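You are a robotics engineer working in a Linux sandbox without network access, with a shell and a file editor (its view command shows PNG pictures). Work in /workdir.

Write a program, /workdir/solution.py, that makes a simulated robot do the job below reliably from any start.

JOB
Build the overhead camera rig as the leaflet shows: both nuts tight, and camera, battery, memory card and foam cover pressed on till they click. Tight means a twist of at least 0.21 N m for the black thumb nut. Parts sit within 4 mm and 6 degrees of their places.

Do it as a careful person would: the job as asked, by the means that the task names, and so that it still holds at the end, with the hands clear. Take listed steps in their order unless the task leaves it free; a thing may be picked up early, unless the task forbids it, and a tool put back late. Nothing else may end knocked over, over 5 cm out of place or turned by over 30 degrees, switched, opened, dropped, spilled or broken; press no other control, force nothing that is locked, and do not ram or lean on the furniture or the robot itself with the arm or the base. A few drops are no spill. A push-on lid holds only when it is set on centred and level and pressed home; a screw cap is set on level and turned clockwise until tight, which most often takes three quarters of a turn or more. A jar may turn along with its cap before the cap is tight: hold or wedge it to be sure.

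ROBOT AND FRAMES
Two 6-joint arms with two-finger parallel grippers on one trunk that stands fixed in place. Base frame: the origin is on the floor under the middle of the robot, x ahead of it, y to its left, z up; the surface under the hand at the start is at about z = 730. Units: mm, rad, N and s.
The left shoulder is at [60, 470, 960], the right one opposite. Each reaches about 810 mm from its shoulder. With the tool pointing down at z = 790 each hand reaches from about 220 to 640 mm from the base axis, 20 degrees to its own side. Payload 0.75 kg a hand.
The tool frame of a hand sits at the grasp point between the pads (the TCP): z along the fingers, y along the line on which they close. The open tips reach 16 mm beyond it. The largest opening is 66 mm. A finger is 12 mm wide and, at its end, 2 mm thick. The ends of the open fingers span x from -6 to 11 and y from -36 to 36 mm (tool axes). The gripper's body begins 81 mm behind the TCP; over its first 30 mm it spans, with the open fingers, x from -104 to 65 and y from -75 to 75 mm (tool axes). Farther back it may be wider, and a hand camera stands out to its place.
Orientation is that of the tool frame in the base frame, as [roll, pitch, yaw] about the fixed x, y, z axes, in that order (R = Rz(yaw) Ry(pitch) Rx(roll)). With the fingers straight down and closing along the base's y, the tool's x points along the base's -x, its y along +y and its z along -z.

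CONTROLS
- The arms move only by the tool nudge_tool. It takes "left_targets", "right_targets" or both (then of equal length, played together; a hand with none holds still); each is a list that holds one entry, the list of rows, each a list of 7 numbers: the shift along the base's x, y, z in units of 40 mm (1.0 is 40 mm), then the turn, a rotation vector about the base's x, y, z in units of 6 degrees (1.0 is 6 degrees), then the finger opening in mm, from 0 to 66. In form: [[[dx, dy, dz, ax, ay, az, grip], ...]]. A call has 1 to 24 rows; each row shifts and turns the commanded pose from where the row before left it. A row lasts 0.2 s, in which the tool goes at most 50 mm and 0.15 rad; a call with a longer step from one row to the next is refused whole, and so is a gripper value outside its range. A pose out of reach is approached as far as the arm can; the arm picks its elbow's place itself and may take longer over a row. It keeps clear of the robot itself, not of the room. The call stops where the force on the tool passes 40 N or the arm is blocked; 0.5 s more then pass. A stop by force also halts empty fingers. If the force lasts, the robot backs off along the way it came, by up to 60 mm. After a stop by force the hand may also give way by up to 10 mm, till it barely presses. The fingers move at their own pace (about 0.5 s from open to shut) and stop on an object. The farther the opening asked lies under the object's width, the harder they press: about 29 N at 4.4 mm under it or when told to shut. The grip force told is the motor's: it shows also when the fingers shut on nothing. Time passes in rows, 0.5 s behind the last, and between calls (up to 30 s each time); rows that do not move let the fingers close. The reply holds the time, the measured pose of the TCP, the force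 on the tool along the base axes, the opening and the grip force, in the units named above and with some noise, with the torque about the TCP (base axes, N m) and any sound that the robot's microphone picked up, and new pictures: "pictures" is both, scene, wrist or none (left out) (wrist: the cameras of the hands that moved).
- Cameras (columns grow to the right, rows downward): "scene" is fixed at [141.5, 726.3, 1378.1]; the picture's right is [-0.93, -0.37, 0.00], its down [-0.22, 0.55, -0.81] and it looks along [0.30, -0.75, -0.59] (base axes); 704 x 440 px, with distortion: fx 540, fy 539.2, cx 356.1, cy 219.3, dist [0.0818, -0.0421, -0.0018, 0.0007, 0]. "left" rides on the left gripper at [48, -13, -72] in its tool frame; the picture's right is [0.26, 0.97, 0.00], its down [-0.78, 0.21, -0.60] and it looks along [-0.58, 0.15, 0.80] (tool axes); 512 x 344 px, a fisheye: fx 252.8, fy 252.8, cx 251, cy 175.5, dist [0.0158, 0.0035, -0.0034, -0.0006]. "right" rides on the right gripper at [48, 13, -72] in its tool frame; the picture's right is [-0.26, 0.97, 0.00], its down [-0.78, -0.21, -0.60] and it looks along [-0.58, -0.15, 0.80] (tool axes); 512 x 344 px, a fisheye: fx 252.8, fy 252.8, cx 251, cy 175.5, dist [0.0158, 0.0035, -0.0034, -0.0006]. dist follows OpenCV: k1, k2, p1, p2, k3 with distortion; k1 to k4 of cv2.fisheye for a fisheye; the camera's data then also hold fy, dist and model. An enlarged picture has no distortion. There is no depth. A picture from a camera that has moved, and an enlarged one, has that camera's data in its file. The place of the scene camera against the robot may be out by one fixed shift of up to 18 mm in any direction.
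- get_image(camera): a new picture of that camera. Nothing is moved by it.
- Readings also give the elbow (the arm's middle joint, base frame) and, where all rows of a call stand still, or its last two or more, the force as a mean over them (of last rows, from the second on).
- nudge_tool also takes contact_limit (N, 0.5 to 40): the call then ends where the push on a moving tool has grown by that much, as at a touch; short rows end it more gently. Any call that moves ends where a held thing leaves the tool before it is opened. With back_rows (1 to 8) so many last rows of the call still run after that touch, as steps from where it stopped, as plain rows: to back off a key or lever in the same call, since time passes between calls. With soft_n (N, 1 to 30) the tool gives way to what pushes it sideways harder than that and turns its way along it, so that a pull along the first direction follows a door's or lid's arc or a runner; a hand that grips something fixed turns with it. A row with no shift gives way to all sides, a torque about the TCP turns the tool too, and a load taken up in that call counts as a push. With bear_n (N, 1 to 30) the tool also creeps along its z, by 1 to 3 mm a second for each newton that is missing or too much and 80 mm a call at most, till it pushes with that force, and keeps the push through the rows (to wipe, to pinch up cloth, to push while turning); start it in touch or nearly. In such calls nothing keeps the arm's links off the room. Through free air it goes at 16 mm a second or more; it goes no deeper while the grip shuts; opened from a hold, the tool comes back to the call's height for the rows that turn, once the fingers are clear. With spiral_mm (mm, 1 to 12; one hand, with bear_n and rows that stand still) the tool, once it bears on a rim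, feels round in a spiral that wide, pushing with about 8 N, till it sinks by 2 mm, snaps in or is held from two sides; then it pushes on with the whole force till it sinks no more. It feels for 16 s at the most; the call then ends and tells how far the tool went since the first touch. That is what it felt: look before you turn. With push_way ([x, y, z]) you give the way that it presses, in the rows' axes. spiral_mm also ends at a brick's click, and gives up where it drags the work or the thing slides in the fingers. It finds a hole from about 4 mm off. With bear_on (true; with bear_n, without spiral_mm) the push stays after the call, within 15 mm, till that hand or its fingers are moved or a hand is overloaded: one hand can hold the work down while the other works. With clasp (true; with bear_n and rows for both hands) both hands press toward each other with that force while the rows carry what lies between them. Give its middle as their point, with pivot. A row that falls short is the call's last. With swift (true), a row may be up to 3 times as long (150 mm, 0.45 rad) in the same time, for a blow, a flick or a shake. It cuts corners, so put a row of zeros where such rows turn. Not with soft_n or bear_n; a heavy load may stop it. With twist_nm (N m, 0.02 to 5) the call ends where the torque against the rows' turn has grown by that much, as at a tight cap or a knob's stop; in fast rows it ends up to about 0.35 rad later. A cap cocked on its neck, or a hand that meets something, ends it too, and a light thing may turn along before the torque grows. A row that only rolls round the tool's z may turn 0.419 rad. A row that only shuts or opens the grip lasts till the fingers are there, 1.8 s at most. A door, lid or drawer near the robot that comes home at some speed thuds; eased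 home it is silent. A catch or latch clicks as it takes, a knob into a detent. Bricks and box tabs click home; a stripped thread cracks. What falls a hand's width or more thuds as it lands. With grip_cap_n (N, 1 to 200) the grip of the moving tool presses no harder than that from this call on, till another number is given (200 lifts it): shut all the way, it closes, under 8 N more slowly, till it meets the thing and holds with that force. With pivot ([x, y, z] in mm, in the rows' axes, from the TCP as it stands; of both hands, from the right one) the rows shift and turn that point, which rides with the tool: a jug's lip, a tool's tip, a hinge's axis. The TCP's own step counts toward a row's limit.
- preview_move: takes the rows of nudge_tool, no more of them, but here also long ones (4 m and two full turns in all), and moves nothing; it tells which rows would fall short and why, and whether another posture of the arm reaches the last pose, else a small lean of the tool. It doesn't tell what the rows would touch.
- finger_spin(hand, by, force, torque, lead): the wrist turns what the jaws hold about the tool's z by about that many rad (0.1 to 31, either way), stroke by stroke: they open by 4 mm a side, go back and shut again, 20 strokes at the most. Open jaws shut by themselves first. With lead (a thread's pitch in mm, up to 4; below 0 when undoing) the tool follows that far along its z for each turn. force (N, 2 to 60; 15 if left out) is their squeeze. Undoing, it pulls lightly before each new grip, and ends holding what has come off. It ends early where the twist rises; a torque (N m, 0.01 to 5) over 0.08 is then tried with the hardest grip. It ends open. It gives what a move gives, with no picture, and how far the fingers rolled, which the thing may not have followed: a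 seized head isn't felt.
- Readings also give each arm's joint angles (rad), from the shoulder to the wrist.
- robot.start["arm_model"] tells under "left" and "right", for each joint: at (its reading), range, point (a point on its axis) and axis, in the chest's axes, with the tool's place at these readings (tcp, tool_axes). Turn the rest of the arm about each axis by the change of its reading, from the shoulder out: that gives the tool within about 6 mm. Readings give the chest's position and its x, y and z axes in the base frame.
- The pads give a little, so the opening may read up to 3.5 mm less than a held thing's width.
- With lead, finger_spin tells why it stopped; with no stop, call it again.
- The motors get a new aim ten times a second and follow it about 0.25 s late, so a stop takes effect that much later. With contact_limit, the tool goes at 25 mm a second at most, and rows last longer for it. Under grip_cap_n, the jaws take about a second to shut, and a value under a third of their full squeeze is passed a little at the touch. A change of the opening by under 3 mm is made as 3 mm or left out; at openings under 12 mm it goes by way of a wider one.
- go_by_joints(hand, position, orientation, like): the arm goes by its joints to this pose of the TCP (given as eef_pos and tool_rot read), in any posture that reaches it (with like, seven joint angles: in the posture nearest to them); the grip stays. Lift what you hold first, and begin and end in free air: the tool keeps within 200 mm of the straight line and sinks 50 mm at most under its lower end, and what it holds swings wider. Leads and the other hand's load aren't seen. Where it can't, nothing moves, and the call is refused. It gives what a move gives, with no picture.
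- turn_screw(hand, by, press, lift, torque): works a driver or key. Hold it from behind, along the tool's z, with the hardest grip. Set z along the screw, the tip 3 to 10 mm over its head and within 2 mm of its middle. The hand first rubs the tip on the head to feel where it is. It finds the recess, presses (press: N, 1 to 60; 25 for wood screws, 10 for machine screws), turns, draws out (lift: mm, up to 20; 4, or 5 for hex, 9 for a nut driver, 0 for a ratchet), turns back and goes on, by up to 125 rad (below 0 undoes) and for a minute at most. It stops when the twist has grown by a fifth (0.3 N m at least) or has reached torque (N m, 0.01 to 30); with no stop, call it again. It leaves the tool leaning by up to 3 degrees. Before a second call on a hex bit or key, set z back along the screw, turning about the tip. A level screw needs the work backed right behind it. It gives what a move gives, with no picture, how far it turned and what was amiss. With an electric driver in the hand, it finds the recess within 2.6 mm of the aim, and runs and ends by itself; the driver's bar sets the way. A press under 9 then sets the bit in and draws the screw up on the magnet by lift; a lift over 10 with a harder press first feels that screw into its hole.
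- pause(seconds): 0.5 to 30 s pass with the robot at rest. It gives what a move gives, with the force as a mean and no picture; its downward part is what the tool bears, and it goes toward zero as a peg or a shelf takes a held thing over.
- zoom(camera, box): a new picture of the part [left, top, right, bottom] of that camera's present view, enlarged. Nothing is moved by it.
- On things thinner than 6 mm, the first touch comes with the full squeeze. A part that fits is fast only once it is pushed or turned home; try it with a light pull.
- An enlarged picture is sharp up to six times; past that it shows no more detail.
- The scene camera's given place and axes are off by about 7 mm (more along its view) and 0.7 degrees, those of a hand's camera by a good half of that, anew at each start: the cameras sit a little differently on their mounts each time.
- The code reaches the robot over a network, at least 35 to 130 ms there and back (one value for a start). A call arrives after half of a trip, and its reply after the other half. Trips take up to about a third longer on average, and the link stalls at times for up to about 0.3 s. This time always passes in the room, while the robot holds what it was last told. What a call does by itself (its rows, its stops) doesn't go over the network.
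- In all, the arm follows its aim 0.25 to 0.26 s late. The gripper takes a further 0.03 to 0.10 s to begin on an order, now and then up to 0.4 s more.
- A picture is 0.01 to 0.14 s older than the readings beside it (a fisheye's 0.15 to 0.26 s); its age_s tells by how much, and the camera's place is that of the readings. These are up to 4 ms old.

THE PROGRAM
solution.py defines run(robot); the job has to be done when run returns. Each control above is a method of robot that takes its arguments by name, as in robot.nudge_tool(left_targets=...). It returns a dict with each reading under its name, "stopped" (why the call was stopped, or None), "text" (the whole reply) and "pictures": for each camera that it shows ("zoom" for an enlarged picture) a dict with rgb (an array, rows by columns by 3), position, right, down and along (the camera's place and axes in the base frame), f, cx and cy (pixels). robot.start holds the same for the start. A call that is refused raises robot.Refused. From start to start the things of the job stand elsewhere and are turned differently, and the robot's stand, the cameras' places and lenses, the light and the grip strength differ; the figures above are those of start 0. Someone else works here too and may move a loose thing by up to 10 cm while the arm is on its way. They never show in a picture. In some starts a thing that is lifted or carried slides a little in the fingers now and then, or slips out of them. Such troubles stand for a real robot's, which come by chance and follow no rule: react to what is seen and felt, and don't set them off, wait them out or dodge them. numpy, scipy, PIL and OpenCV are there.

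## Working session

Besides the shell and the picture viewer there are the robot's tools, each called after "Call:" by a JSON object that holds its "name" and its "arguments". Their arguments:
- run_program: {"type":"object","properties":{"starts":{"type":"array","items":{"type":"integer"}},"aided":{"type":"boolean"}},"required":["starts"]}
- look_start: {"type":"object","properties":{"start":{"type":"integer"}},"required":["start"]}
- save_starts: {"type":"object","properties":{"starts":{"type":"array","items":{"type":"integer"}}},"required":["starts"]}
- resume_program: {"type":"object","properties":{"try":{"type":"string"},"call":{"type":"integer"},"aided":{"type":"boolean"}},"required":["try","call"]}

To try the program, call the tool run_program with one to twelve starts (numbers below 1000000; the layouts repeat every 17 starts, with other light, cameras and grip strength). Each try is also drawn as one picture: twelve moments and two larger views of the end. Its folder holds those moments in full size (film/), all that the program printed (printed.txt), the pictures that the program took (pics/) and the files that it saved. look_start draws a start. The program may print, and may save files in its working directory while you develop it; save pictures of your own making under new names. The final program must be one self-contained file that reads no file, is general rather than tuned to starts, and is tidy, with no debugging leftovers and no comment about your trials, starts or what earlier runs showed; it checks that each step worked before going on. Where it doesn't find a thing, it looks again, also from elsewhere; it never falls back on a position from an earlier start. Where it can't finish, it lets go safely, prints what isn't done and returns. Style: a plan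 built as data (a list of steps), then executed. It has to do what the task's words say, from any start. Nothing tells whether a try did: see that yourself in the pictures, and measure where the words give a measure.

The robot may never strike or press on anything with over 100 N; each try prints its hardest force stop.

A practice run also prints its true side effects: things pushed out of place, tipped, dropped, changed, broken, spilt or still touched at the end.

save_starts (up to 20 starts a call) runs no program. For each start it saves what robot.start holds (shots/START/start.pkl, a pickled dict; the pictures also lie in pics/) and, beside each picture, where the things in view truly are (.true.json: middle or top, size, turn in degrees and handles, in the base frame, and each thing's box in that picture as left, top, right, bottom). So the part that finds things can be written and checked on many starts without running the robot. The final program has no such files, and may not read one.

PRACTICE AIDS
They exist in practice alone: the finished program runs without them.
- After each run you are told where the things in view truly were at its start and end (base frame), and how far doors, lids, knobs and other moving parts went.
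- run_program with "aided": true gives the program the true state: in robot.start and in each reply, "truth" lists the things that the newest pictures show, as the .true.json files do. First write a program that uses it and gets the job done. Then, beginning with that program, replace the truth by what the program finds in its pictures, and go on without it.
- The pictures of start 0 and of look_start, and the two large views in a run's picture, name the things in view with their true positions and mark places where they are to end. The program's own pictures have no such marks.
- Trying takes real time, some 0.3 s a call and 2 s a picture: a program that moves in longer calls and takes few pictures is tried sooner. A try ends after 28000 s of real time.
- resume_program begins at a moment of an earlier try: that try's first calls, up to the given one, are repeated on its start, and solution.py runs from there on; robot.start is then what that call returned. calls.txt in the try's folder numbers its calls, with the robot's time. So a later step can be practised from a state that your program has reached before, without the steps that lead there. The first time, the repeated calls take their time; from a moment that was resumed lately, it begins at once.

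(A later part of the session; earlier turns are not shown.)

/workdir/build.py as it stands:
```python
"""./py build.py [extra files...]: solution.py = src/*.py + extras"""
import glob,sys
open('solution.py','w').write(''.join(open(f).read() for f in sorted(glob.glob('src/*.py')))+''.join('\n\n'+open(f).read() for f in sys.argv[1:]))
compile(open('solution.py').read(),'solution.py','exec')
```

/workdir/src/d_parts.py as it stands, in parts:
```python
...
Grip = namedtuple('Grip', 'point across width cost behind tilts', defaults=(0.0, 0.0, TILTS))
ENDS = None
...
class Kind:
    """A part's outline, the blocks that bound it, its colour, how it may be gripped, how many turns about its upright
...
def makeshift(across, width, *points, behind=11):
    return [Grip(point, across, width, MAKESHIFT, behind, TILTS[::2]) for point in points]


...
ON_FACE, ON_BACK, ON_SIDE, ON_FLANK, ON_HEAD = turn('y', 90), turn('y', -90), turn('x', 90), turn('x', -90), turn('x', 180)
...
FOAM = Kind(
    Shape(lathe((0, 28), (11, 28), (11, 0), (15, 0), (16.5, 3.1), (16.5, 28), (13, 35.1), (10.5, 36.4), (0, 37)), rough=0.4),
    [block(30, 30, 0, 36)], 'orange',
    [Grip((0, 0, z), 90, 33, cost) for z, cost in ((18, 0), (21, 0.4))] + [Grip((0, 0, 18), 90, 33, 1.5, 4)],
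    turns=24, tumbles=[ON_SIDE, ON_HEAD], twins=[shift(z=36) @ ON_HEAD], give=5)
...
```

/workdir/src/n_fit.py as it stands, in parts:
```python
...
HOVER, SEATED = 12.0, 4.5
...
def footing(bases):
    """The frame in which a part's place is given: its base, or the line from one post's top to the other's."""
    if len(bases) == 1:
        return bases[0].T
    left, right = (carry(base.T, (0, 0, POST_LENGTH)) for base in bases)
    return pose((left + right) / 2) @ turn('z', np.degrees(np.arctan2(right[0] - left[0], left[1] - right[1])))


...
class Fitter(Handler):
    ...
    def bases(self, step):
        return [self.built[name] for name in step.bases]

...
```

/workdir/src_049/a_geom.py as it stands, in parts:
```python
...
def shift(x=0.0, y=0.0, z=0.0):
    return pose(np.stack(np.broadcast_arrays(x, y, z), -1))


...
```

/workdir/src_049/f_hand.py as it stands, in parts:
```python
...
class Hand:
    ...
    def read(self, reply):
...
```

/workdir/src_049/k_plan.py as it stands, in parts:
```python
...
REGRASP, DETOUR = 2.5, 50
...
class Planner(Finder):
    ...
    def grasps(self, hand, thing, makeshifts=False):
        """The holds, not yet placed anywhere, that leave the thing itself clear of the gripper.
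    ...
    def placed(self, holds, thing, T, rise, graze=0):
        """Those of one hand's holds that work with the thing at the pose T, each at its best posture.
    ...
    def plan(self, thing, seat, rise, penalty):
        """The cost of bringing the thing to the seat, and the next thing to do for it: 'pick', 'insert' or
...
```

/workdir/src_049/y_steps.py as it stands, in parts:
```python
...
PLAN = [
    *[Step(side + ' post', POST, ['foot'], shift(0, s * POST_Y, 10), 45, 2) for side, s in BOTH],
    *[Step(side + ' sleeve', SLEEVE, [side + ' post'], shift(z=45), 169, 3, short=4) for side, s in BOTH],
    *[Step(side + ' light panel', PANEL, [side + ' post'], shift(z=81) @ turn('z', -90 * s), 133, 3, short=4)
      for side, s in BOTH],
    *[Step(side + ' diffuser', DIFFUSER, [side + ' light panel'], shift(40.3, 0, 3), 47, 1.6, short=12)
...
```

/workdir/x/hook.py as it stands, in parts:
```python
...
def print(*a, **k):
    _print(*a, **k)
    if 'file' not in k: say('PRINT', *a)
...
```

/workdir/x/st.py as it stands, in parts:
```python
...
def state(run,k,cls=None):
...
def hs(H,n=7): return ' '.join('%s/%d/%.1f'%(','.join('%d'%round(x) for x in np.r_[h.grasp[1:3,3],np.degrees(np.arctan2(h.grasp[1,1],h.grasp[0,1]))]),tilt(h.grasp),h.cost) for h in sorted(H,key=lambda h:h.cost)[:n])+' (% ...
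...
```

```bash
cd /workdir && cat > x/t_foam2.py <<'EOF'
exec(open('x/st.py').read())
w=state('runs/049_start148',99)
st=PLAN[-1]
t=[t for t in w.things if t.kind is FOAM][0]
K=Kind(FOAM.shape,FOAM.blocks,'orange',[Grip((0, 0, z), 90, 33, cost) for z, cost in ((18, 0), (21, 0.4))] + [Grip((0, 0, 18), 90, 33, 1.5, 4)]+makeshift(ENDS,36,(0,0,18),behind=6)+makeshift(90,33,(0,0,18)),turns=24, tumbles=[ON_SIDE, ON_HEAD], twins=[shift(z=36) @ ON_HEAD], give=5)
t.kind=K
w.setbacks=5
seat=shift(z=st.short)@footing(w.bases(st))@st.place
for hand in w.hands:
    g=w.grasps(hand,t,True)
    print(hand.side,len(g),hs(w.placed(g,t,t.T,25,4)))
import time;t0=time.time()
print(w.plan(t,seat,st.depth+HOVER-st.short,REGRASP)[:2],time.time()-t0)
EOF
./py x/t_foam2.py; cat src/i_route.py; cat src/f_hand.py | sed -n 1,260p
```

```text
left 216  (0)
right 216  (0)
(inf, None) 0.659644365310669


# ---------------------------------------------------------------- getting about

ROOM = np.array([span(-500, 1500, -1200, 1200, 600, TABLE_Z)]
                + [block(150, 150, 700, 900, 60, s * 470) for s in SIDES] + [span(-300, 175, -390, 390, 700, 852)])
UNSEEN = np.array([span(230, 850, -620, 560, 700, 975)])
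# In the board's frame: what stands round it (the leaflet, the cupboard and the cloth).
ROUND_BOARD = np.array([np.r_[rect(190, 440, -12, 345), rect(60, 440, 310, 410)], span(-260, 700, -900, -660, -12, 1200),
                        span(60, 300, 400, 640, -12, 45)])
TRAVEL_ROOM = (22.0, 11.0)


class Traveller(Watcher):
    """Finds ways round the things, and places to look from."""

    def __init__(self, robot):
        super().__init__(robot)
        self.board = self.add('board', BOARD)
        self.board.put(None, shift(490, 0, BOARD_Z), (80, 80, 1.5), (0.15, 0.15, 3))
        self.surveyed = False
        self.chance = np.random.default_rng(1)

    def obstacles(self, without=(), arm=None):
        """The blocks of the room and of the things not held, and those of one arm with its load."""
        blocks = [ROOM, carry(self.board.T, ROUND_BOARD) if self.surveyed else UNSEEN]
        blocks += [t.blocks for t in self.things
                   if t.known and t not in without and not any(t is hand.holds for hand in self.hands)]
        if arm is not None:
            blocks.append(arm.blocks_at(arm.q, arm.opening, arm.load)[0])
        return np.concatenate(blocks)

    def waypoint(self, hand, ends, tree):
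        """A random posture to head for: one high over the table, or one that backs off from a posture of the tree."""
        chance = self.chance
        if chance.random() < 0.4:
            q = ends[0] + chance.random() * (ends[1] - ends[0]) + chance.normal((0, -0.5, 0.15, 0, 0, 0), 0.3)
        else:
            q = tree[chance.integers(len(tree))]
            T = hand.frames(q)[-1] @ shift(z=-chance.uniform(0, 80))
            inward = chance.uniform(-0.05, 0.25) * (hand.shoulder - T[:3, 3])
            q = nearest(hand.angles(moved(T, chance.normal(np.r_[inward + (0, 0, 40), 0, 0, 0], [40] * 3 + [0.2] * 3))), q)
        return np.clip(q, LOWEST, HIGHEST)

    def connect(self, hand, ends, advance):
        """Grow a tree of postures from each end till they meet; gives the chain from one end to the other."""
        trees, parents = [[q] for q in ends], [[None], [None]]

        def grow(side, target):
            k = int(np.argmin(apart(np.array(trees[side]), target)))
            q = advance(trees[side][k], target)
            if q is target or apart(q, trees[side][k]) > 5:
                trees[side].append(q)
                parents[side].append(k)
                return q

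        def branch(side):
            k = len(trees[side]) - 1
            while k is not None:
                yield trees[side][k]
                k = parents[side][k]

        for side in (0, 1) * 350:
            q = grow(side, self.waypoint(hand, ends, trees[side]))
            if q is not None and grow(1 - side, q) is q:
                return list(branch(0))[::-1] + list(branch(1))[1:]
        return None

    def shorten(self, chain, advance):
        """Cut the corners of a chain of postures where there is room."""
        for _ in range(25 if len(chain) > 2 else 0):
            i, j = sorted(self.chance.choice(len(chain) - 1, 2, replace=False))
            a, b = (chain[k] + self.chance.random() * (chain[k + 1] - chain[k]) for k in (i, j))
            if advance(a, b) is b:
                chain = chain[:i + 1] + [a, b] + chain[j + 1:]
        kept = [0]
        while kept[-1] < len(chain) - 1:
            k = kept[-1]
            kept.append(next((j for j in range(len(chain) - 1, k + 1, -1) if advance(chain[k], chain[j]) is chain[j]), k + 1))
        return [chain[k] for k in kept]

    def route(self, hand, goal):
        """Joint readings, one a row, of a free way to the goal, the slower the tighter it is; None if none is found.
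        A load stays over the table."""
        fixed, ends = self.obstacles(arm=self.other(hand)), np.array([hand.q, goal])
        opening = hand.opening if hand.holds else max(hand.opening, hand.grip)
        table_edge = self.board.T[0, 3] - BOARD.size[0] / 2

        def room(qs):
            inward = hand.frames(qs)[-1][:, 0, 3] - table_edge
            return np.minimum(clearance(hand.blocks_at(qs, opening, hand.load), fixed), inward if hand.holds else FAR)

        def advance(a, b):
            """How far the arm gets on the straight way from a to b."""
            qs = np.linspace(a, b, int(apart(a, b) / 15) + 2)
            for k in range(1, len(qs), 16):
                wanted = (at_ends + margin / 200 * apart(qs[k:k + 16, None], ends)).min(1)
                free = room(qs[k:k + 16]) >= np.minimum(wanted, margin)
                if not free.all():
                    return qs[k - 1 + np.argmin(free)]
            return b

        at_ends = np.minimum(0.7 * room(ends), room(ends) - 1)
        for margin in TRAVEL_ROOM:
            chain = [hand.q, goal] if advance(hand.q, goal) is goal else self.connect(hand, ends, advance)
            if chain is not None:
                chain, pace = self.shorten(chain, advance), margin * (1.5 if hand.holds else 2)
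                qs = [q for a, b in zip(chain, chain[1:]) for q in hand.sweep(a, b, pace)]
                return qs[:-1] + [0.3 * ([hand.q] + qs)[-2] + 0.7 * goal, goal]
        return None

    def travel(self, hand, goal, later=()):
        """Go to a posture, after the other arm has made way for it, and for the later ones, if it has to."""
        other = self.other(hand)
        crowded = clearance(hand.blocks_at([goal, *later], WIDEST, hand.load), other.blocks).min() < 22
        if crowded and not other.holds:
            self.park(other)
        path = self.route(hand, goal)
        if path is None and not other.holds:
            self.park(other)
            path = self.route(hand, goal)
        if path is None:
            raise Trouble('no free way for the %s arm' % hand.side)
        self.drive(hand, path)

    def park(self, hand):
        goal = hand.angles(shift(270, 400 * hand.sign, 1090) @ DOWN)[0]
        if apart(hand.q, goal) > 60:
            path = self.route(hand, goal)
            if path is None:
                raise Trouble('no free way to park the %s arm' % hand.side)
            self.drive(hand, path)

    def viewpoint(self, hand, target, distance, wish, ignore=(), avoid=NO_BLOCKS):
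        """A posture from which the hand's camera has a clear view of the target from about that distance.
        wish gives a cost for camera poses; the ignored things may be in the view's way."""
        around, down, roll, far = (a.ravel() for a in np.meshgrid(
            np.arange(-180, 180, 20), (8, 20, 35, 50, 65, 80), np.arange(-180, 180, 30), (0.85, 1, 1.25, 1.6, 2.1)))
        cameras = (pose(target) @ turn('z', around) @ turn('y', 90 + down) @ shift(z=-distance * far)
                   @ turn('z', roll) @ turn('x', -10))
        qs = hand.angles(cameras @ inv(hand.camera.local))
        cost = strain(qs) + hand.unease(qs) + apart(qs, hand.q) / 500 + (wish(cameras) + 3 * np.abs(np.log(far)))[:, None]
        order = np.argsort(cost, None)[:min(np.isfinite(cost).sum(), 900)]
        fixed = np.concatenate([self.obstacles(arm=self.other(hand) if self.other(hand).holds else None), avoid])
        screens = [t.blocks for t in self.things if t.known and t not in ignore and t.kind is not BOARD]
        screens = np.concatenate(screens + [self.other(hand).blocks if self.other(hand).holds else NO_BLOCKS])
        probes = target + np.array([(0, 0, 0), (9, 0, 5), (-9, 0, 5), (0, 9, 5), (0, -9, 5)])
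        for first in range(0, len(order), 30):
            chunk = order[first:first + 30]
            room = clearance(hand.blocks_at(qs.reshape(-1, 6)[chunk], WIDEST, hand.load), fixed)
            for k in chunk[room > 25]:
                seen_from = inv(cameras[k // 2])
                if not hidden(carry(seen_from, probes), carry(seen_from, screens)[:, BLOCK_FACES].reshape(-1, 3, 3)).any():
                    return qs.reshape(-1, 6)[k]
        return None


def facing(direction):
    """A wish for cameras that look in this direction."""
    return lambda cameras: 3 * norm(cameras[:, :3, 2] - unit(direction), 1)


# ---------------------------------------------------------------- the arms

UPPER_ARM, FOREARM, TOOL = np.array([59.55, 0, 300.0]), 300.0, 199.7
STRAIGHT = np.arctan2(UPPER_ARM[0], UPPER_ARM[2])
LEAST_BEND = 0.2
LOWEST = np.array([-3.0, -1.7, STRAIGHT + LEAST_BEND, -2.98, -1.7, -2.98])
HIGHEST = np.array([3.0, 1.15, 2.95, 2.98, 1.95, 2.98])
PLAY = np.array([2.5, 12.5, 7.0, 2.0, 2.5, 2.5]) / 1000
STIFFNESS = np.array([90, 320, 265, 50, 110, 10]) * 1000.0
SLACK = np.array([0.8, 1.2, 1.2, 2.0, 2.0, 2.0]) / 1000
STILL = np.array([0.4, 0.4, 0.6, 1.5, 1.2, 3.0]) / 1000
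WIDEST = 66.0

# Sections of a finger (z, x from, x to, inner and outer y beyond half the opening) and the gripper's body.
FINGER = ((-77, -20, 20, 7, 27), (-54, -28, 27, 7, 27), (-32, -19.5, 18.5, 4.5, 24.5), (-8, -10.5, 13.5, 2.2, 13.2),
          (16, -2, 9.5, -0.1, 1.9))
GRIPPER = [span(-22, 22, -79, 79, -106, -75), span(-38, 34, -60, 60, -108, -92), span(-40, 20, -35, 35, -142, -104),
           span(-108, -38, -30, 30, -145, -97), span(-34, 34, -34, 34, -230, -140)]
UPPER_BLOCKS = np.array([span(-45, 95, -55, 55, 90, 345)])
FORE_BLOCKS = np.array([span(-42, 42, -45, 45, -30, 310)])


def finger_rings(sections, opening, side):
    rings = np.array([[(x1, opening / 2 + outer, z), (x0, opening / 2 + outer, z), (x0, opening / 2 + inner, z),
                       (x1, opening / 2 + inner, z)] for z, x0, x1, inner, outer in sections])
    return rings if side > 0 else (rings * (1, -1, 1))[:, ::-1]


def finger_blocks(opening, thicker=0.0):
    sections = np.array(FINGER) + thicker * np.array([0, -1, 1, -0.5, 1])
    sections[-1, 0] += thicker
    return np.array([np.r_[a, b] for side in SIDES
                     for rings in [finger_rings(sections, opening, side)] for a, b in zip(rings, rings[1:])])


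def finger_shape(opening):
    """The outline of the fingers' ends."""
    sections = ((-25, -15.9, 16.27, 4.2, 20.4), (16, -1.34, 8.69, -0.1, 1.62))
    return Shape(*[list(rings) + [np.tile(rings[-1].mean(0), (4, 1))]
                   for rings in (finger_rings(sections, opening, side) for side in SIDES)], spacing=0.5)


def joint_frames(shoulder, q):
    """The frames of the six joints and of the tool, for one set of angles or for many."""
    a = np.moveaxis(np.degrees(q), -1, 0)
    steps = (pose(shoulder) @ turn('z', a[0]), turn('y', a[1]), pose(UPPER_ARM) @ turn('y', a[2]),
             shift(z=FOREARM) @ turn('z', a[3]), turn('y', a[4]), turn('z', a[5]), shift(z=TOOL))
    return list(itertools.accumulate(steps, np.matmul))


def joint_effect(frames, point):
    """How a point that rides on the tool shifts and turns with each joint."""
    axes = np.array([T[:3, i] for T, i in zip(frames, (2, 1, 1, 2, 1, 2))])
    return np.r_[np.cross(axes, point - np.array([T[:3, 3] for T in frames[:6]])).T, axes.T]


def camera_pose(view):
    return pose(view['position'], Rotation.from_matrix(np.array([view['right'], view['down'], view['along']]).T).as_matrix())


def wrapped(angles):
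    return (angles + np.pi) % (2 * np.pi) - np.pi


def solve(shoulder, T):
    """Joint angles for tool poses, with the wrist bent either way: shape (..., 2, 6). The elbow always stays a little bent."""
    wrist = T[..., :3, 3] - TOOL * T[..., :3, 2] - shoulder
    upper = norm(UPPER_ARM)
    cosine = ((wrist ** 2).sum(-1) - upper ** 2 - FOREARM ** 2) / (2 * upper * FOREARM)
    bend = np.arccos(np.clip(cosine, -1, np.cos(LEAST_BEND)))
    waist = np.arctan2(wrist[..., 1], wrist[..., 0])
    lift = (np.arctan2(np.hypot(wrist[..., 0], wrist[..., 1]), wrist[..., 2])
            - np.arctan2(FOREARM * np.sin(bend), upper + FOREARM * np.cos(bend)))
    M = turn('y', -np.degrees(lift + bend)) @ turn('z', -np.degrees(waist)) @ T
    q = np.stack([waist, lift - STRAIGHT, bend + STRAIGHT, np.arctan2(M[..., 1, 2], M[..., 0, 2]),
                  np.arccos(np.clip(M[..., 2, 2], -1, 1)), np.arctan2(M[..., 2, 1], -M[..., 2, 0])], -1)
    return np.stack([q, wrapped(q * (1, 1, 1, 1, -1, 1) + (0, 0, 0, np.pi, 0, np.pi))], -2)


def nearest(both, q):
    """Of the two solutions the one nearer to q, continued past the half turn if that is nearer."""
    both = q + wrapped(both - q)
    second = np.abs(both[..., 1, :] - q).sum(-1) < np.abs(both[..., 0, :] - q).sum(-1)
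    return np.where(second[..., None], both[..., 1, :], both[..., 0, :])


def strain(q):
    """How awkward each posture is: infinite where it is out of reach or too near a singular one."""
    bend, wrist = np.maximum(q[..., 2] - STRAIGHT, 0.01), np.maximum(np.abs(q[..., 4]), 0.01)
    room = np.minimum(q - LOWEST, HIGHEST - q)
    cost = 0.45 * (0.5 / bend) ** 3 + 0.5 * (0.35 / wrist) ** 2 + 0.5 * np.exp(-np.abs(room) / 0.12).sum(-1)
    return np.where((bend > 0.27) & (wrist > 0.18) & (room > 0).all(-1), cost + 0.05 * np.abs(q[..., 3]), np.inf)


def singular(q):
    """Whether the wrist or the elbow is so nearly straight that the arm may stall or fold the wrong way."""
    return abs(q[4]) < 0.15 or q[2] < STRAIGHT + 0.8 * LEAST_BEND


def apart(a, b):
    """Roughly how far, in mm, the arm moves between two postures."""
    return norm((a - b) * (500, 500, 400, 160, 220, 110), -1)


class Hand:
    """An arm. Joint angles are those that the motors read; the true ones differ by estimated offsets."""

    parent = None

    def __init__(self, belief, side, start):
        self.belief, self.side, self.sign = belief, side, 1 if side == 'left' else -1
        self.shoulder = np.array([60.0, 470 * self.sign, 960])
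        self.senses = np.array([-self.sign, 1, 1, -self.sign, 1, -self.sign])
        self.slot = belief.add(self, 15)
        self.errors, self.bearings = np.zeros(15), 0
        belief.P[self.slot, self.slot] = np.diag(np.r_[[0.035] * 6, SLACK, [2.5] * 3] ** 2)
        self.q = None
        self.read(start)
        self.aim, self.grip = self.pose_read, WIDEST
        self.way, self.bias, self.adrift = np.zeros(6), np.zeros(6), True
        self.holds, self.hold, self.blind, self.way_out = None, None, False, []
        view = start['pictures'][side]
        self.optics = view['f'], np.array([view['cx'], view['cy']]), np.array(view['dist'])
        self.view_size = np.array(view['rgb'].shape[1::-1])
        self.mount = inv(self.pose_read) @ camera_pose(view)
        self.camera = Frame(belief, self, self.mount)
        self.camera.doubt(3.5, 0.4)
        self.body = np.array(GRIPPER + [block(25, 30, -97, -71, 53, -13 * self.sign)])

    def read(self, reply):
        self.pose_read = pose(reply[self.side + '_eef_pos'],
                              Rotation.from_euler('xyz', reply[self.side + '_tool_rot']).as_matrix())
        self.opening, self.squeeze = reply[self.side + '_gripper_width'], reply[self.side + '_grip_force']
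        self.force = np.array(reply.get(self.side + '_mean force', reply[self.side + '_ft_force']))
        self.moment = np.array(reply[self.side + '_moment'])
        told = np.delete(reply[self.side + '_joint angles'], 2) * self.senses
        q = nearest(solve(self.shoulder, self.pose_read), told)
        q = q if np.abs(q - told).max() < 0.01 else told
        if self.q is not None:
            self.loosen(np.exp(-np.abs(q - self.q).max() / 0.7))
        self.q = q

    def read_view(self, view):
        """A picture's data tell where the arm has settled."""
        self.pose_read = camera_pose(view) @ inv(self.mount)
        q = nearest(solve(self.shoulder, self.pose_read), self.q)
        self.q = q if np.abs(q - self.q).max() < 0.03 else self.q

    def loosen(self, keep):
        """The part of the offsets that goes with the posture fades as the arm moves."""
        slack, P = np.arange(6, 12) + self.slot.start, self.belief.P
        self.errors[6:12] *= keep
        P[slack] *= keep
        P[:, slack] *= keep
        P[slack, slack] += (1 - keep ** 2) * SLACK ** 2

    def correct(self, step):
        self.errors = self.errors + step

    def frames(self, q):
        return joint_frames(self.shoulder + self.errors[12:], q + self.errors[:6] + self.errors[6:12])

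    def angles(self, T):
        """Both sets of joint readings for true tool poses."""
        return solve(self.shoulder + self.errors[12:], T) - self.errors[:6] - self.errors[6:12]

    @property
    def T(self):
        return self.frames(self.q)[-1]

    def unease(self, q):
        """A cost for postures in which the tool truly lies so far from where it is read that the arm may count as blocked."""
        return (norm((self.frames(q)[-1] - joint_frames(self.shoulder, q)[-1])[..., :3, 3], -1) / 52) ** 12

    def effect(self, point):
        J = joint_effect(self.frames(self.q), point)
        return np.c_[J, J, np.eye(6, 3)]

    def blocks_at(self, qs, opening, load=NO_BLOCKS):
        """The arm's blocks, and those of a load given in the tool's frame, at many joint readings."""
        frames = self.frames(np.reshape(qs, (-1, 6)))
        tool = np.concatenate([finger_blocks(opening), self.body, load])
        return np.concatenate([spread_blocks(frames[6], tool), spread_blocks(frames[1], UPPER_BLOCKS),
                               spread_blocks(frames[2], FORE_BLOCKS)], 1)

    @property
    def load(self):
        return NO_BLOCKS if self.holds is None else carry(self.holds.local, self.holds.kind.blocks)

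    @property
    def gripping(self):
        return self.squeeze > 2.5 and self.opening > 0.3 * self.hold.width

    @property
    def blocks(self):
        return self.blocks_at(self.q, self.opening)[0]

    def pixels(self, points):
        """Where points of the camera's frame show in its fisheye picture."""
        f, middle, k = self.optics
        angle = np.arctan2(norm(points[..., :2], -1), points[..., 2])[..., None]
        return middle + f * angle * np.polyval(np.r_[k[::-1], 1], angle ** 2) * unit(points[..., :2])

    def hides(self, kind, local, width):
        """Whether the fingers hide most of a part, held so, from the hand's own camera."""
        view = inv(self.camera.local)
        fingers = carry(view, finger_blocks(width, 1.2))[:, BLOCK_FACES].reshape(-1, 3, 3)
        return hidden(carry(view @ local, kind.shape.points[::9]), fingers).mean() > 0.62

    def sag(self, q):
        """How far the command has to lie from a joint's reading to bear the weight of the arm and of its load."""
        frames = joint_frames(self.shoulder, q)
        sag = joint_effect(frames, frames[-1][:3, 3])[2] * np.array([0, 36, 28, 20, 20, 0]) / 1e6
        if self.holds is not None:
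            kind = self.holds.kind
            sag += kind.weight * joint_effect(frames, carry(frames[-1] @ self.holds.local, kind.shape.centre))[2] / STIFFNESS
        return sag

    def learn(self, before):
        """After a move through free air: take in the part of the joints' lag that neither weight nor friction explains."""
        lag = nearest(solve(self.shoulder, self.aim), self.q) - self.q - self.sag(self.q) - self.bias
        went = (self.q - before) * self.way > STILL
        self.bias = np.clip(self.bias + 0.35 * (lag - np.where(went, PLAY * self.way, np.clip(lag, -PLAY, PLAY))), -0.04, 0.04)

    def command(self, q, push=None):
        """The pose to command so that the joints go to q in spite of sag and friction, and push with a force at a point."""
        angles = q + self.sag(q) + PLAY * self.way + self.bias
        if push is not None:
            angles += push[0] @ joint_effect(self.frames(q), push[1])[:3] / STIFFNESS
        return joint_frames(self.shoulder, angles)[-1]

    def commands(self, qs, start, push=None):
        """Poses to command, one a row, that lead the joints from start through qs."""
        aims = []
        for before, q in zip([start, *qs], qs):
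            self.way = np.where(np.abs(q - before) > STILL, np.sign(q - before), 0)
            aims.append(self.command(q, push))
        return aims

    def line(self, goal, pace, start=None):
        """Joint readings, one a row, along the straight line to a true tool pose."""
        q = self.q if start is None else start
        T = self.frames(q)[-1]
        d = gap(T, goal)
        count = int(max(norm(d[:3]) / pace, norm(d[3:]) / 0.141)) + 1
        qs = []
        for k in range(1, count + 1):
            q = nearest(self.angles(moved(T, d * k / count)), q)
            qs.append(q)
        return qs

    def sweep(self, start, goal, pace):
        """Joint readings, one a row, along the straight line in joint space."""
        tools = self.frames(np.linspace(start, goal, 6))[-1]
        steps = np.array([gap(a, b) for a, b in zip(tools, tools[1:])])
        count = int(max(5 * norm(steps[:, :3], 1).max() / pace, 5 * norm(steps[:, 3:], 1).max() / 0.135,
                        np.abs(goal - start).max() / 0.2)) + 1
        return list(np.linspace(start, goal, count + 1)[1:])
```

```bash
cd /workdir && sed -n 120,200p x/hook.py; echo '{"until": 3, "resume": "runs/049_start148/state/02.pkl"}' > opt.json; ./py build.py x/hook.py; sed -n 68,108p runs/049_start148/log.txt | cut -c1-170
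```

```text
        return NotImplemented
def save(rig, k):
    os.makedirs('state', exist_ok=True); Saver(open('state/%02d.pkl' % k, 'wb')).dump((rig, k, D.calls, D.t))
    pickle.dump(D.rows, open('rows.pkl', 'wb'))
def restore(path, link):
    class U(pickle.Unpickler):
        def persistent_load(s, p): return link if p == 'link' else globals()[p]
        def find_class(s, m, n): return (lambda name: globals()[name]) if n == 'eval' else super().find_class(m, n)
    return U(open(path, 'rb')).load()
_print = print
def print(*a, **k):
    _print(*a, **k)
    if 'file' not in k: say('PRINT', *a)
def run(robot):
    link = Link(robot); first = -2
    if robot.start['time'] > 0:
        rig, first, D.calls, D.t = restore('/workdir/' + OPT['resume'], link); first -= 2
        if 'fix' in globals(): fix(rig)
    else: rig = Fitter(link)
    k = first - 1
    try:
        for k in range(first, OPT.get('until', len(PLAN) + 2) - 2):
            save(rig, k + 2); say('STEP', k + 2, PLAN[k].name if k >= 0 else ('survey', 'foot')[k], 'cpu %.0f' % time.process_time())
            if k + 2 in OPT.get('skip', []): continue
            carry_out(rig, *([rig.survey], [rig.draw_foot])[k] if k < 0 else (rig.tighten if PLAN[k].finish == 'screw' else rig.mount, PLAN[k]))
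        save(rig, min(k + 3, 98)); say('END', k + 3)
        if k + 1 == len(PLAN): carry_out(rig, rig.withdraw)
    except Exception:
        say(traceback.format_exc()[-900:]); _print(traceback.format_exc()[-200:]); save(rig, 99)
    try:
        if 'extra' in globals(): extra(rig)
    except Exception:
        say(traceback.format_exc()[-900:])
    flush_picture(); pickle.dump(D.rows, open('rows.pkl', 'wb'))
    for t in rig.things: open('belief.txt', 'a').write('%s %s %s %.1f %.1f\n' % (t.name, t.known, r1(t.centre), yaw_of(t.T), lean_of(t.T)))
    for t in []: say('  belief', t.name, t.known, r1(t.centre), round(yaw_of(t.T), 1), round(lean_of(t.T), 1))
  77.6 #57 STEP 2 left post cpu 17
  77.6 #57   pick post at [641.1 303.8 747.5]: left tilt 75 at [  0.   0. 120.] w20 cost 0.2
  81.1 #59     go l q4 -0.23 err [ 1.3 -1.5 -4.9] dq [ 0.    0.01 -0.01  0.01  0.01 -0.01]
  83.1 #60     drive l 14 err [ 2.4 -0.   1.6]
  83.1 #61     look l post 0.80 (1.9,0.1)
  84.0 #62     glide l err [ 0.8  0.5  0.6 -0.1 -0.1  0.1] F [-2.2  1.8  0.8]
  84.0 #63     look l post 0.83 (0.4,0.1)
  85.5 #64     glide l err [-0.6 -1.2  1.   0.2 -0.1  0.1] F [-2.3  1.   1.4]
  86.4 #65     glide l err [-0.2 -0.6 -1.1 -0.3  0.2  0.1] F [0.2 0.5 0.6]
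  88.0 #66     shut 19.2 (w 20) force 32.7
  89.8 #67     glide l err [ 0.3 -1.  -0.5  0.2  0.2 -0.2] F [ 1.9 -0.5 -3.5]
  89.8 #68     hold l open 18.2 0.49 0.00 0.85 0.67 0.60 0.85 0.85 0.85 0.86 moved [ 1.3 -2.6  0.8] [ 7.7  0.  38.4]
  89.8 #68   insert left tilt 72 at [  7.6   0.  156.7] w20 cost 0.2
  93.4 #69     drive l 9 err [-0.9 -0.5 -1.2]
 100.3 #71     drive r 27 err [-1.3  1.8  5.5]
 100.3 #73     hold l open 18.2 0.90 0.89 0.89 0.90 0.89 0.67 0.67 0.67 0.66 0.62 moved [-1.1 -1.3 -0.8] [-0.9  0.  -0.4]
 100.3 #74     look l post 0.90 (3.2,1.5)
 100.3 #75     look r post 0.71 (0.2,0.0); foot 0.84 (1.0,0.2)
 100.3 #75    watch h 15.4 error [1.72 0.99]
 102.9 #76     glide l err [ 0.7  0.   3.1 -0.3 -0.3  0.3] F [-0.5 -0.6 -0.9]
 102.9 #77     look l post 0.89 (0.1,0.2)
 102.9 #78     look r post 0.69 (0.1,0.0); foot 0.82 (0.1,0.0)
 102.9 #78    watch h 10.0 error [1.21 0.43]
 103.9 #79     glide l err [ 0.8  0.2 -1.1  0.1  0.1  0.2] F [-1.   0.6 -0.2]
 103.9 #80     look l post 0.89 (0.1,0.1)
 103.9 #81     look r post 0.71 (0.2,0.0); foot 0.89 (0.1,0.0)
 103.9 #81    watch h 4.2 error [0.12 0.15]
 103.9 #81    slide from 49.2 error [0.12 0.15]
 103.9 #81    lowest -3.0
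 105.0 #82     lead1 z 954.2 err [ 0.6  0.1  2.  -0.3  0.1  0.1] F [0.2 0.  1.2] M [-0.02  0.04  0.01]
 105.8 #83     lead1 z 950.7 err [ 0.8 -0.4  1.6 -0.2  0.  -0.1] F [ 0.  -0.1  0.3] M [ 0.02  0.03 -0.03]
 106.5 #84     lead1 z 947.2 err [ 0.4  0.2  1.4 -0.1 -0.1 -0.1] F [-0.6  0.1  0.9] M [-0.02  0.04 -0.07]
 107.3 #85     lead1 z 943.7 err [ 0.7  0.1  1.6 -0.1 -0.   0. ] F [ 1.  -0.1 -0.3] M [ 0.    0.07 -0.05]
 108.1 #86     lead1 z 940.2 err [ 0.4 -0.1  1.9 -0.   0.  -0.2] F [-1.   1.1  0.2] M [0.02 0.1  0.02]
 109.3 #87     lead1 z 920.2 err [ 0.3  0.8  1.9 -0.1 -0.1  0.1] F [-0.3 -0.6 -0.2] M [-0.09  0.04 -0.04]
 110.3 #88     lead1 z 905.5 err [ 0.1  0.2  3.  -0.  -0.1  0.1] F [-0.3 -0.4  1.9] M [ 0.    0.14 -0.05]
 110.3 #88    slid True to -0.0 error [1.07 0.15]
 110.3 #89     look l post 0.87 (0.2,0.1)
 113.0 #91     glide l err [-0.3 -1.  -2.3  0.   0.3 -0. ] F [ 1.7 -3.1 -2.5]
 113.0 #93    seen height 0.3 off [-0.4  0.2  0.3 -0.1 -0.1 -0.1] foot 0.88 (0.8,0.0); post 0.81 (0.4,0.0)
 113.0 #93 STEP 3 right post cpu 21
```

Call:
{"name": "resume_program", "arguments": {"try": "049_start148", "call": 57}}

```text
start 148: the program ran to its end; ended at 153 s after 57 calls; force stops 0; side effects: none; picture: runs/050_start148/film.png
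truly, at the start (base frame, mm): rig foot middle [568.0, -20.0, 769.0], turned -90.0 degrees; rig post middle [638.0, 310.0, 854.0], turned -90.0 degrees; spacer sleeve middle [334.0, 63.0, 760.0], turned -18.0 degrees; light panel middle [542.0, 225.0, 767.0], turned 180.0 degrees; diffuser middle [413.0, 331.0, 778.0], turned -90.0 degrees; rig post middle [638.0, 230.0, 854.0], turned -90.0 degrees; spacer sleeve middle [338.0, 280.0, 760.0], turned -110.0 degrees; light panel middle [542.0, 315.0, 767.0], turned 180.0 degrees; diffuser middle [413.0, 281.0, 778.0], turned -90.0 degrees; camera bridge middle [418.0, -20.0, 769.0], turned -90.0 degrees; camera lens middle [379.0, -339.0, 773.0], turned 171.0 degrees; microphone middle [638.0, -260.0, 784.0], turned -90.0 degrees; black thumb nut middle [372.0, -428.0, 738.0], turned 139.0 degrees; black thumb nut middle [504.0, -265.0, 750.0], turned -135.0 degrees; film camera middle [523.0, -355.0, 763.0], turned 0.0 degrees; camera battery middle [638.0, -360.0, 771.0], turned -90.0 degrees
truly, at the end (base frame, mm): rig foot middle [533.0, -27.0, 769.0], turned -91.0 degrees; rig post middle [442.0, 200.0, 752.0], turned 78.0 degrees; spacer sleeve middle [334.0, 63.0, 760.0], turned -18.0 degrees; light panel middle [542.0, 228.0, 767.0], turned -179.0 degrees; diffuser middle [413.0, 331.0, 778.0], turned -90.0 degrees; rig post middle [536.0, 123.0, 859.0], turned -91.0 degrees; spacer sleeve middle [338.0, 280.0, 760.0], turned -110.0 degrees; light panel middle [542.0, 315.0, 767.0], turned 180.0 degrees; diffuser middle [413.0, 281.0, 778.0], turned -90.0 degrees; camera bridge middle [418.0, -20.0, 769.0], turned -90.0 degrees; camera lens middle [379.0, -339.0, 773.0], turned 171.0 degrees; microphone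 middle [638.0, -260.0, 784.0], turned -90.0 degrees; black thumb nut middle [372.0, -428.0, 738.0], turned 139.0 degrees; black thumb nut middle [504.0, -265.0, 750.0], turned -135.0 degrees; film camera middle [523.0, -355.0, 763.0], turned 0.0 degrees; camera battery middle [638.0, -360.0, 771.0], turned -90.0 degrees
trouble: stopped in row 11 (left hand): the held thing left the tool; the commanded pose is now the measured one
```

```bash
cd /workdir && cut -c1-190 runs/050_start148/log.txt
```

```text
  77.6 #57 STEP 2 left post cpu 1
  77.6 #57   pick post at [641.1 303.8 747.5]: left tilt 75 at [  0.   0. 120.] w20 cost 0.2
  81.0 #59     go l q4 -0.23 err [ 1.5 -1.6 -4.5] dq [-0.    0.01 -0.01  0.01  0.01 -0.01]
  83.0 #60     drive l 14 err [ 2.1 -0.5  1.4]
  83.0 #61     look l post 0.85 (1.2,1.5)
  83.9 #62     glide l err [ 1.1  0.1  0.8  0.2 -0.2  0. ] F [-2.1  1.2  1.1]
  83.9 #63     look l post 0.83 (1.0,0.7)
  85.4 #64     glide l err [ 0.   0.   1.9 -0.2 -0.1 -0.2] F [-2.2  1.2  1. ]
  86.2 #65     glide l err [ 0.3  0.3  1.1 -0.2  0.  -0.1] F [-2.7  1.1  1.8]
  87.8 #66     shut 19.3 (w 20) force 32.7
  89.6 #67     glide l err [ 0.6  1.  -2.2  0.1  0.2  0.4] F [ 1.6 -0.3  0.3]
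  89.6 #68     hold l open 15.8 0.37 0.00 0.37 0.26 0.37 moved [ 0.8  0.3 -1.3] [ 1.2 -2.   1.7]
  89.6 #68   insert left tilt 75 at [  1.7  -2.  121.8] w20 cost 0.2
  93.3 #69   REPLY stopped in row 11 (left hand): the held thing left the tool; the commanded pose is now the measured one []
  94.1 #70     go l q4 -0.86 err [-0.1  0.5 -0.5] dq [ 0.   -0.    0.   -0.    0.    0.01]
  94.1 #70 PRINT trouble: stopped in row 11 (left hand): the held thing left the tool; the commanded pose is now the measured one
  96.3 #72     glide l err [-0.1  0.   0.2 -0.1 -0.1  0.1] F [ 1.8 -1.7 -0.7]
 102.5 #74     drive l 23 err [-0.   0.6 -1.2]
 102.5 #75     judge post wide 0.41/0.69L 0.29/0.47 [478. 190. 747.]
 102.5 #75   scan left missing ['post']
 109.2 #76     drive l 11 err [-0.5  0.4 -1.9]
 109.2 #77     judge post wide 0.49/0.65L 0.47/0.63L 0.46/0.71L 0.39/0.65L [467. 192. 742.]
 109.2 #78     judge post close 0.57/0.73L 0.48/0.62L 0.44/0.45 0.40/0.43 [480. 189. 741.]
 109.2 #78   scan left missing []
 109.2 #78   pick post at [639.4 223.1 747.4]: left tilt 30 at [  0.   0. 120.] w20 cost 0.2
 118.3 #80     go l q4 -0.01 err [-1.2  0.7  9.9] dq [-0.   -0.02  0.    0.04 -0.   -0.05]
 119.3 #81     go l q4 0.16 err [-0.8  0.6  9.7] dq [-0.   -0.02  0.01 -0.02 -0.01  0.02]
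 122.9 #82     drive l 35 err [ 1.4 -1.2  1.4]
 122.9 #83     look l post 0.91 (1.3,0.4)
 123.8 #84     glide l err [-0.2 -1.2  2.  -0.  -0.1 -0.1] F [0.6 0.5 0.4]
 123.8 #85     look l post 0.88 (0.4,0.1)
 126.1 #86     glide l err [ 0.1  0.1  1.2 -0.1  0.1  0.2] F [-3.9  2.2  0.8]
 127.7 #87     shut 19.2 (w 20) force 32.7
 129.5 #88     glide l err [-0.9  0.  -4.8  0.2  0.5 -0. ] F [ 0.7  0.  -3.3]
 129.5 #89     hold l open 19.2 0.88 0.88 0.89 0.88 0.89 moved [-0.4 -0.   0.3] [-0.5  0.4  0.6]
 129.5 #89   insert left tilt 30 at [  1.    0.4 121.6] w20 cost 0.2
 132.1 #90     drive l 6 err [-0.3  0.7  2.2]
 139.1 #92     drive r 27 err [ 0.7 -0.5 -0.5]
 139.1 #94     hold l open 19.2 0.88 0.89 0.89 0.89 0.88 0.82 0.82 0.82 0.81 0.81 moved [ 0.4 -0.1 -0.2] [-0.9 -0.4  0.2]
 139.1 #95     look l post 0.90 (1.3,0.5); foot 0.95 (0.8,0.1)
 139.1 #96     look r post 0.80 (0.3,0.0); foot 0.91 (1.5,0.3)
 139.1 #96    watch h 15.2 error [0.37 0.17]
 141.3 #97     glide l err [-0.1 -0.5  2.1 -0.1 -0.1 -0.1] F [ 0.1 -0.8 -0.6]
 141.3 #98     look l post 0.88 (0.1,0.1); foot 0.93 (0.2,0.0)
 141.3 #99     look r post 0.79 (0.1,0.0); foot 0.91 (0.2,0.0)
 141.3 #99    watch h 9.4 error [1.28 0.23]
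 142.3 #100     glide l err [-0.  -0.1  0.3 -0.1 -0.   0.1] F [ 0.1 -1.9 -0.3]
 142.3 #101     look l post 0.88 (0.1,0.0); foot 0.92 (1.1,0.1)
 142.3 #102     look r post 0.80 (0.1,0.0); foot 0.91 (0.1,0.0)
 142.3 #102    watch h 5.4 error [1.05 0.24]
 143.4 #103     glide l err [ 0.  -0.3 -0.3 -0.2 -0.  -0.2] F [ 0.9 -1.5 -0.7]
 143.4 #103    slide from 48.2 error [0.76 0.32]
 143.4 #103    lowest -3.0
 144.1 #104     lead1 z 917.7 err [-0.2  0.   0.7 -0.2 -0.1 -0.3] F [ 0.4 -0.5  0.7] M [ 0.04  0.08 -0.01]
 144.9 #105     lead1 z 914.2 err [-0.2  0.5  1.8 -0.1 -0.1 -0. ] F [-0.4  0.3  0.5] M [-0.03  0.05  0.06]
 145.7 #106     lead1 z 910.7 err [ 0.3  0.2 -0.1  0.1  0.1 -0. ] F [ 0.3 -0.1  0.6] M [0.03 0.05 0.05]
 146.5 #107     lead1 z 907.2 err [ 0.3  0.2  1.1  0.1 -0.  -0.1] F [ 0.2 -0.9  0.4] M [0.03 0.05 0.02]
 147.8 #108     lead1 z 887.2 err [ 0.   0.   0.8  0.1 -0.   0.2] F [ 0.2 -0.4  0.6] M [0.08 0.07 0.07]
 149.0 #109     lead1 z 870.0 err [ 0.9 -0.8  3.6  0.1 -0.2  0.1] F [-1.7  0.6  4.4] M [0.16 0.18 0.08]
 149.0 #109    slid True to 0.6 error [1.61 0.3 ]
 149.0 #110     look l post 0.90 (0.1,0.1)
 152.3 #112     glide l err [-0.  -1.5 -1.7  0.3  0.3 -0.1] F [ 3.1 -2.2 -0.8]
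 152.3 #114    seen height 0.8 off [0.  0.4 0.8 0.1 0.1 0.2] foot 0.88 (0.8,0.0); post 0.83 (0.4,0.1)
 152.3 #114 END 3
```

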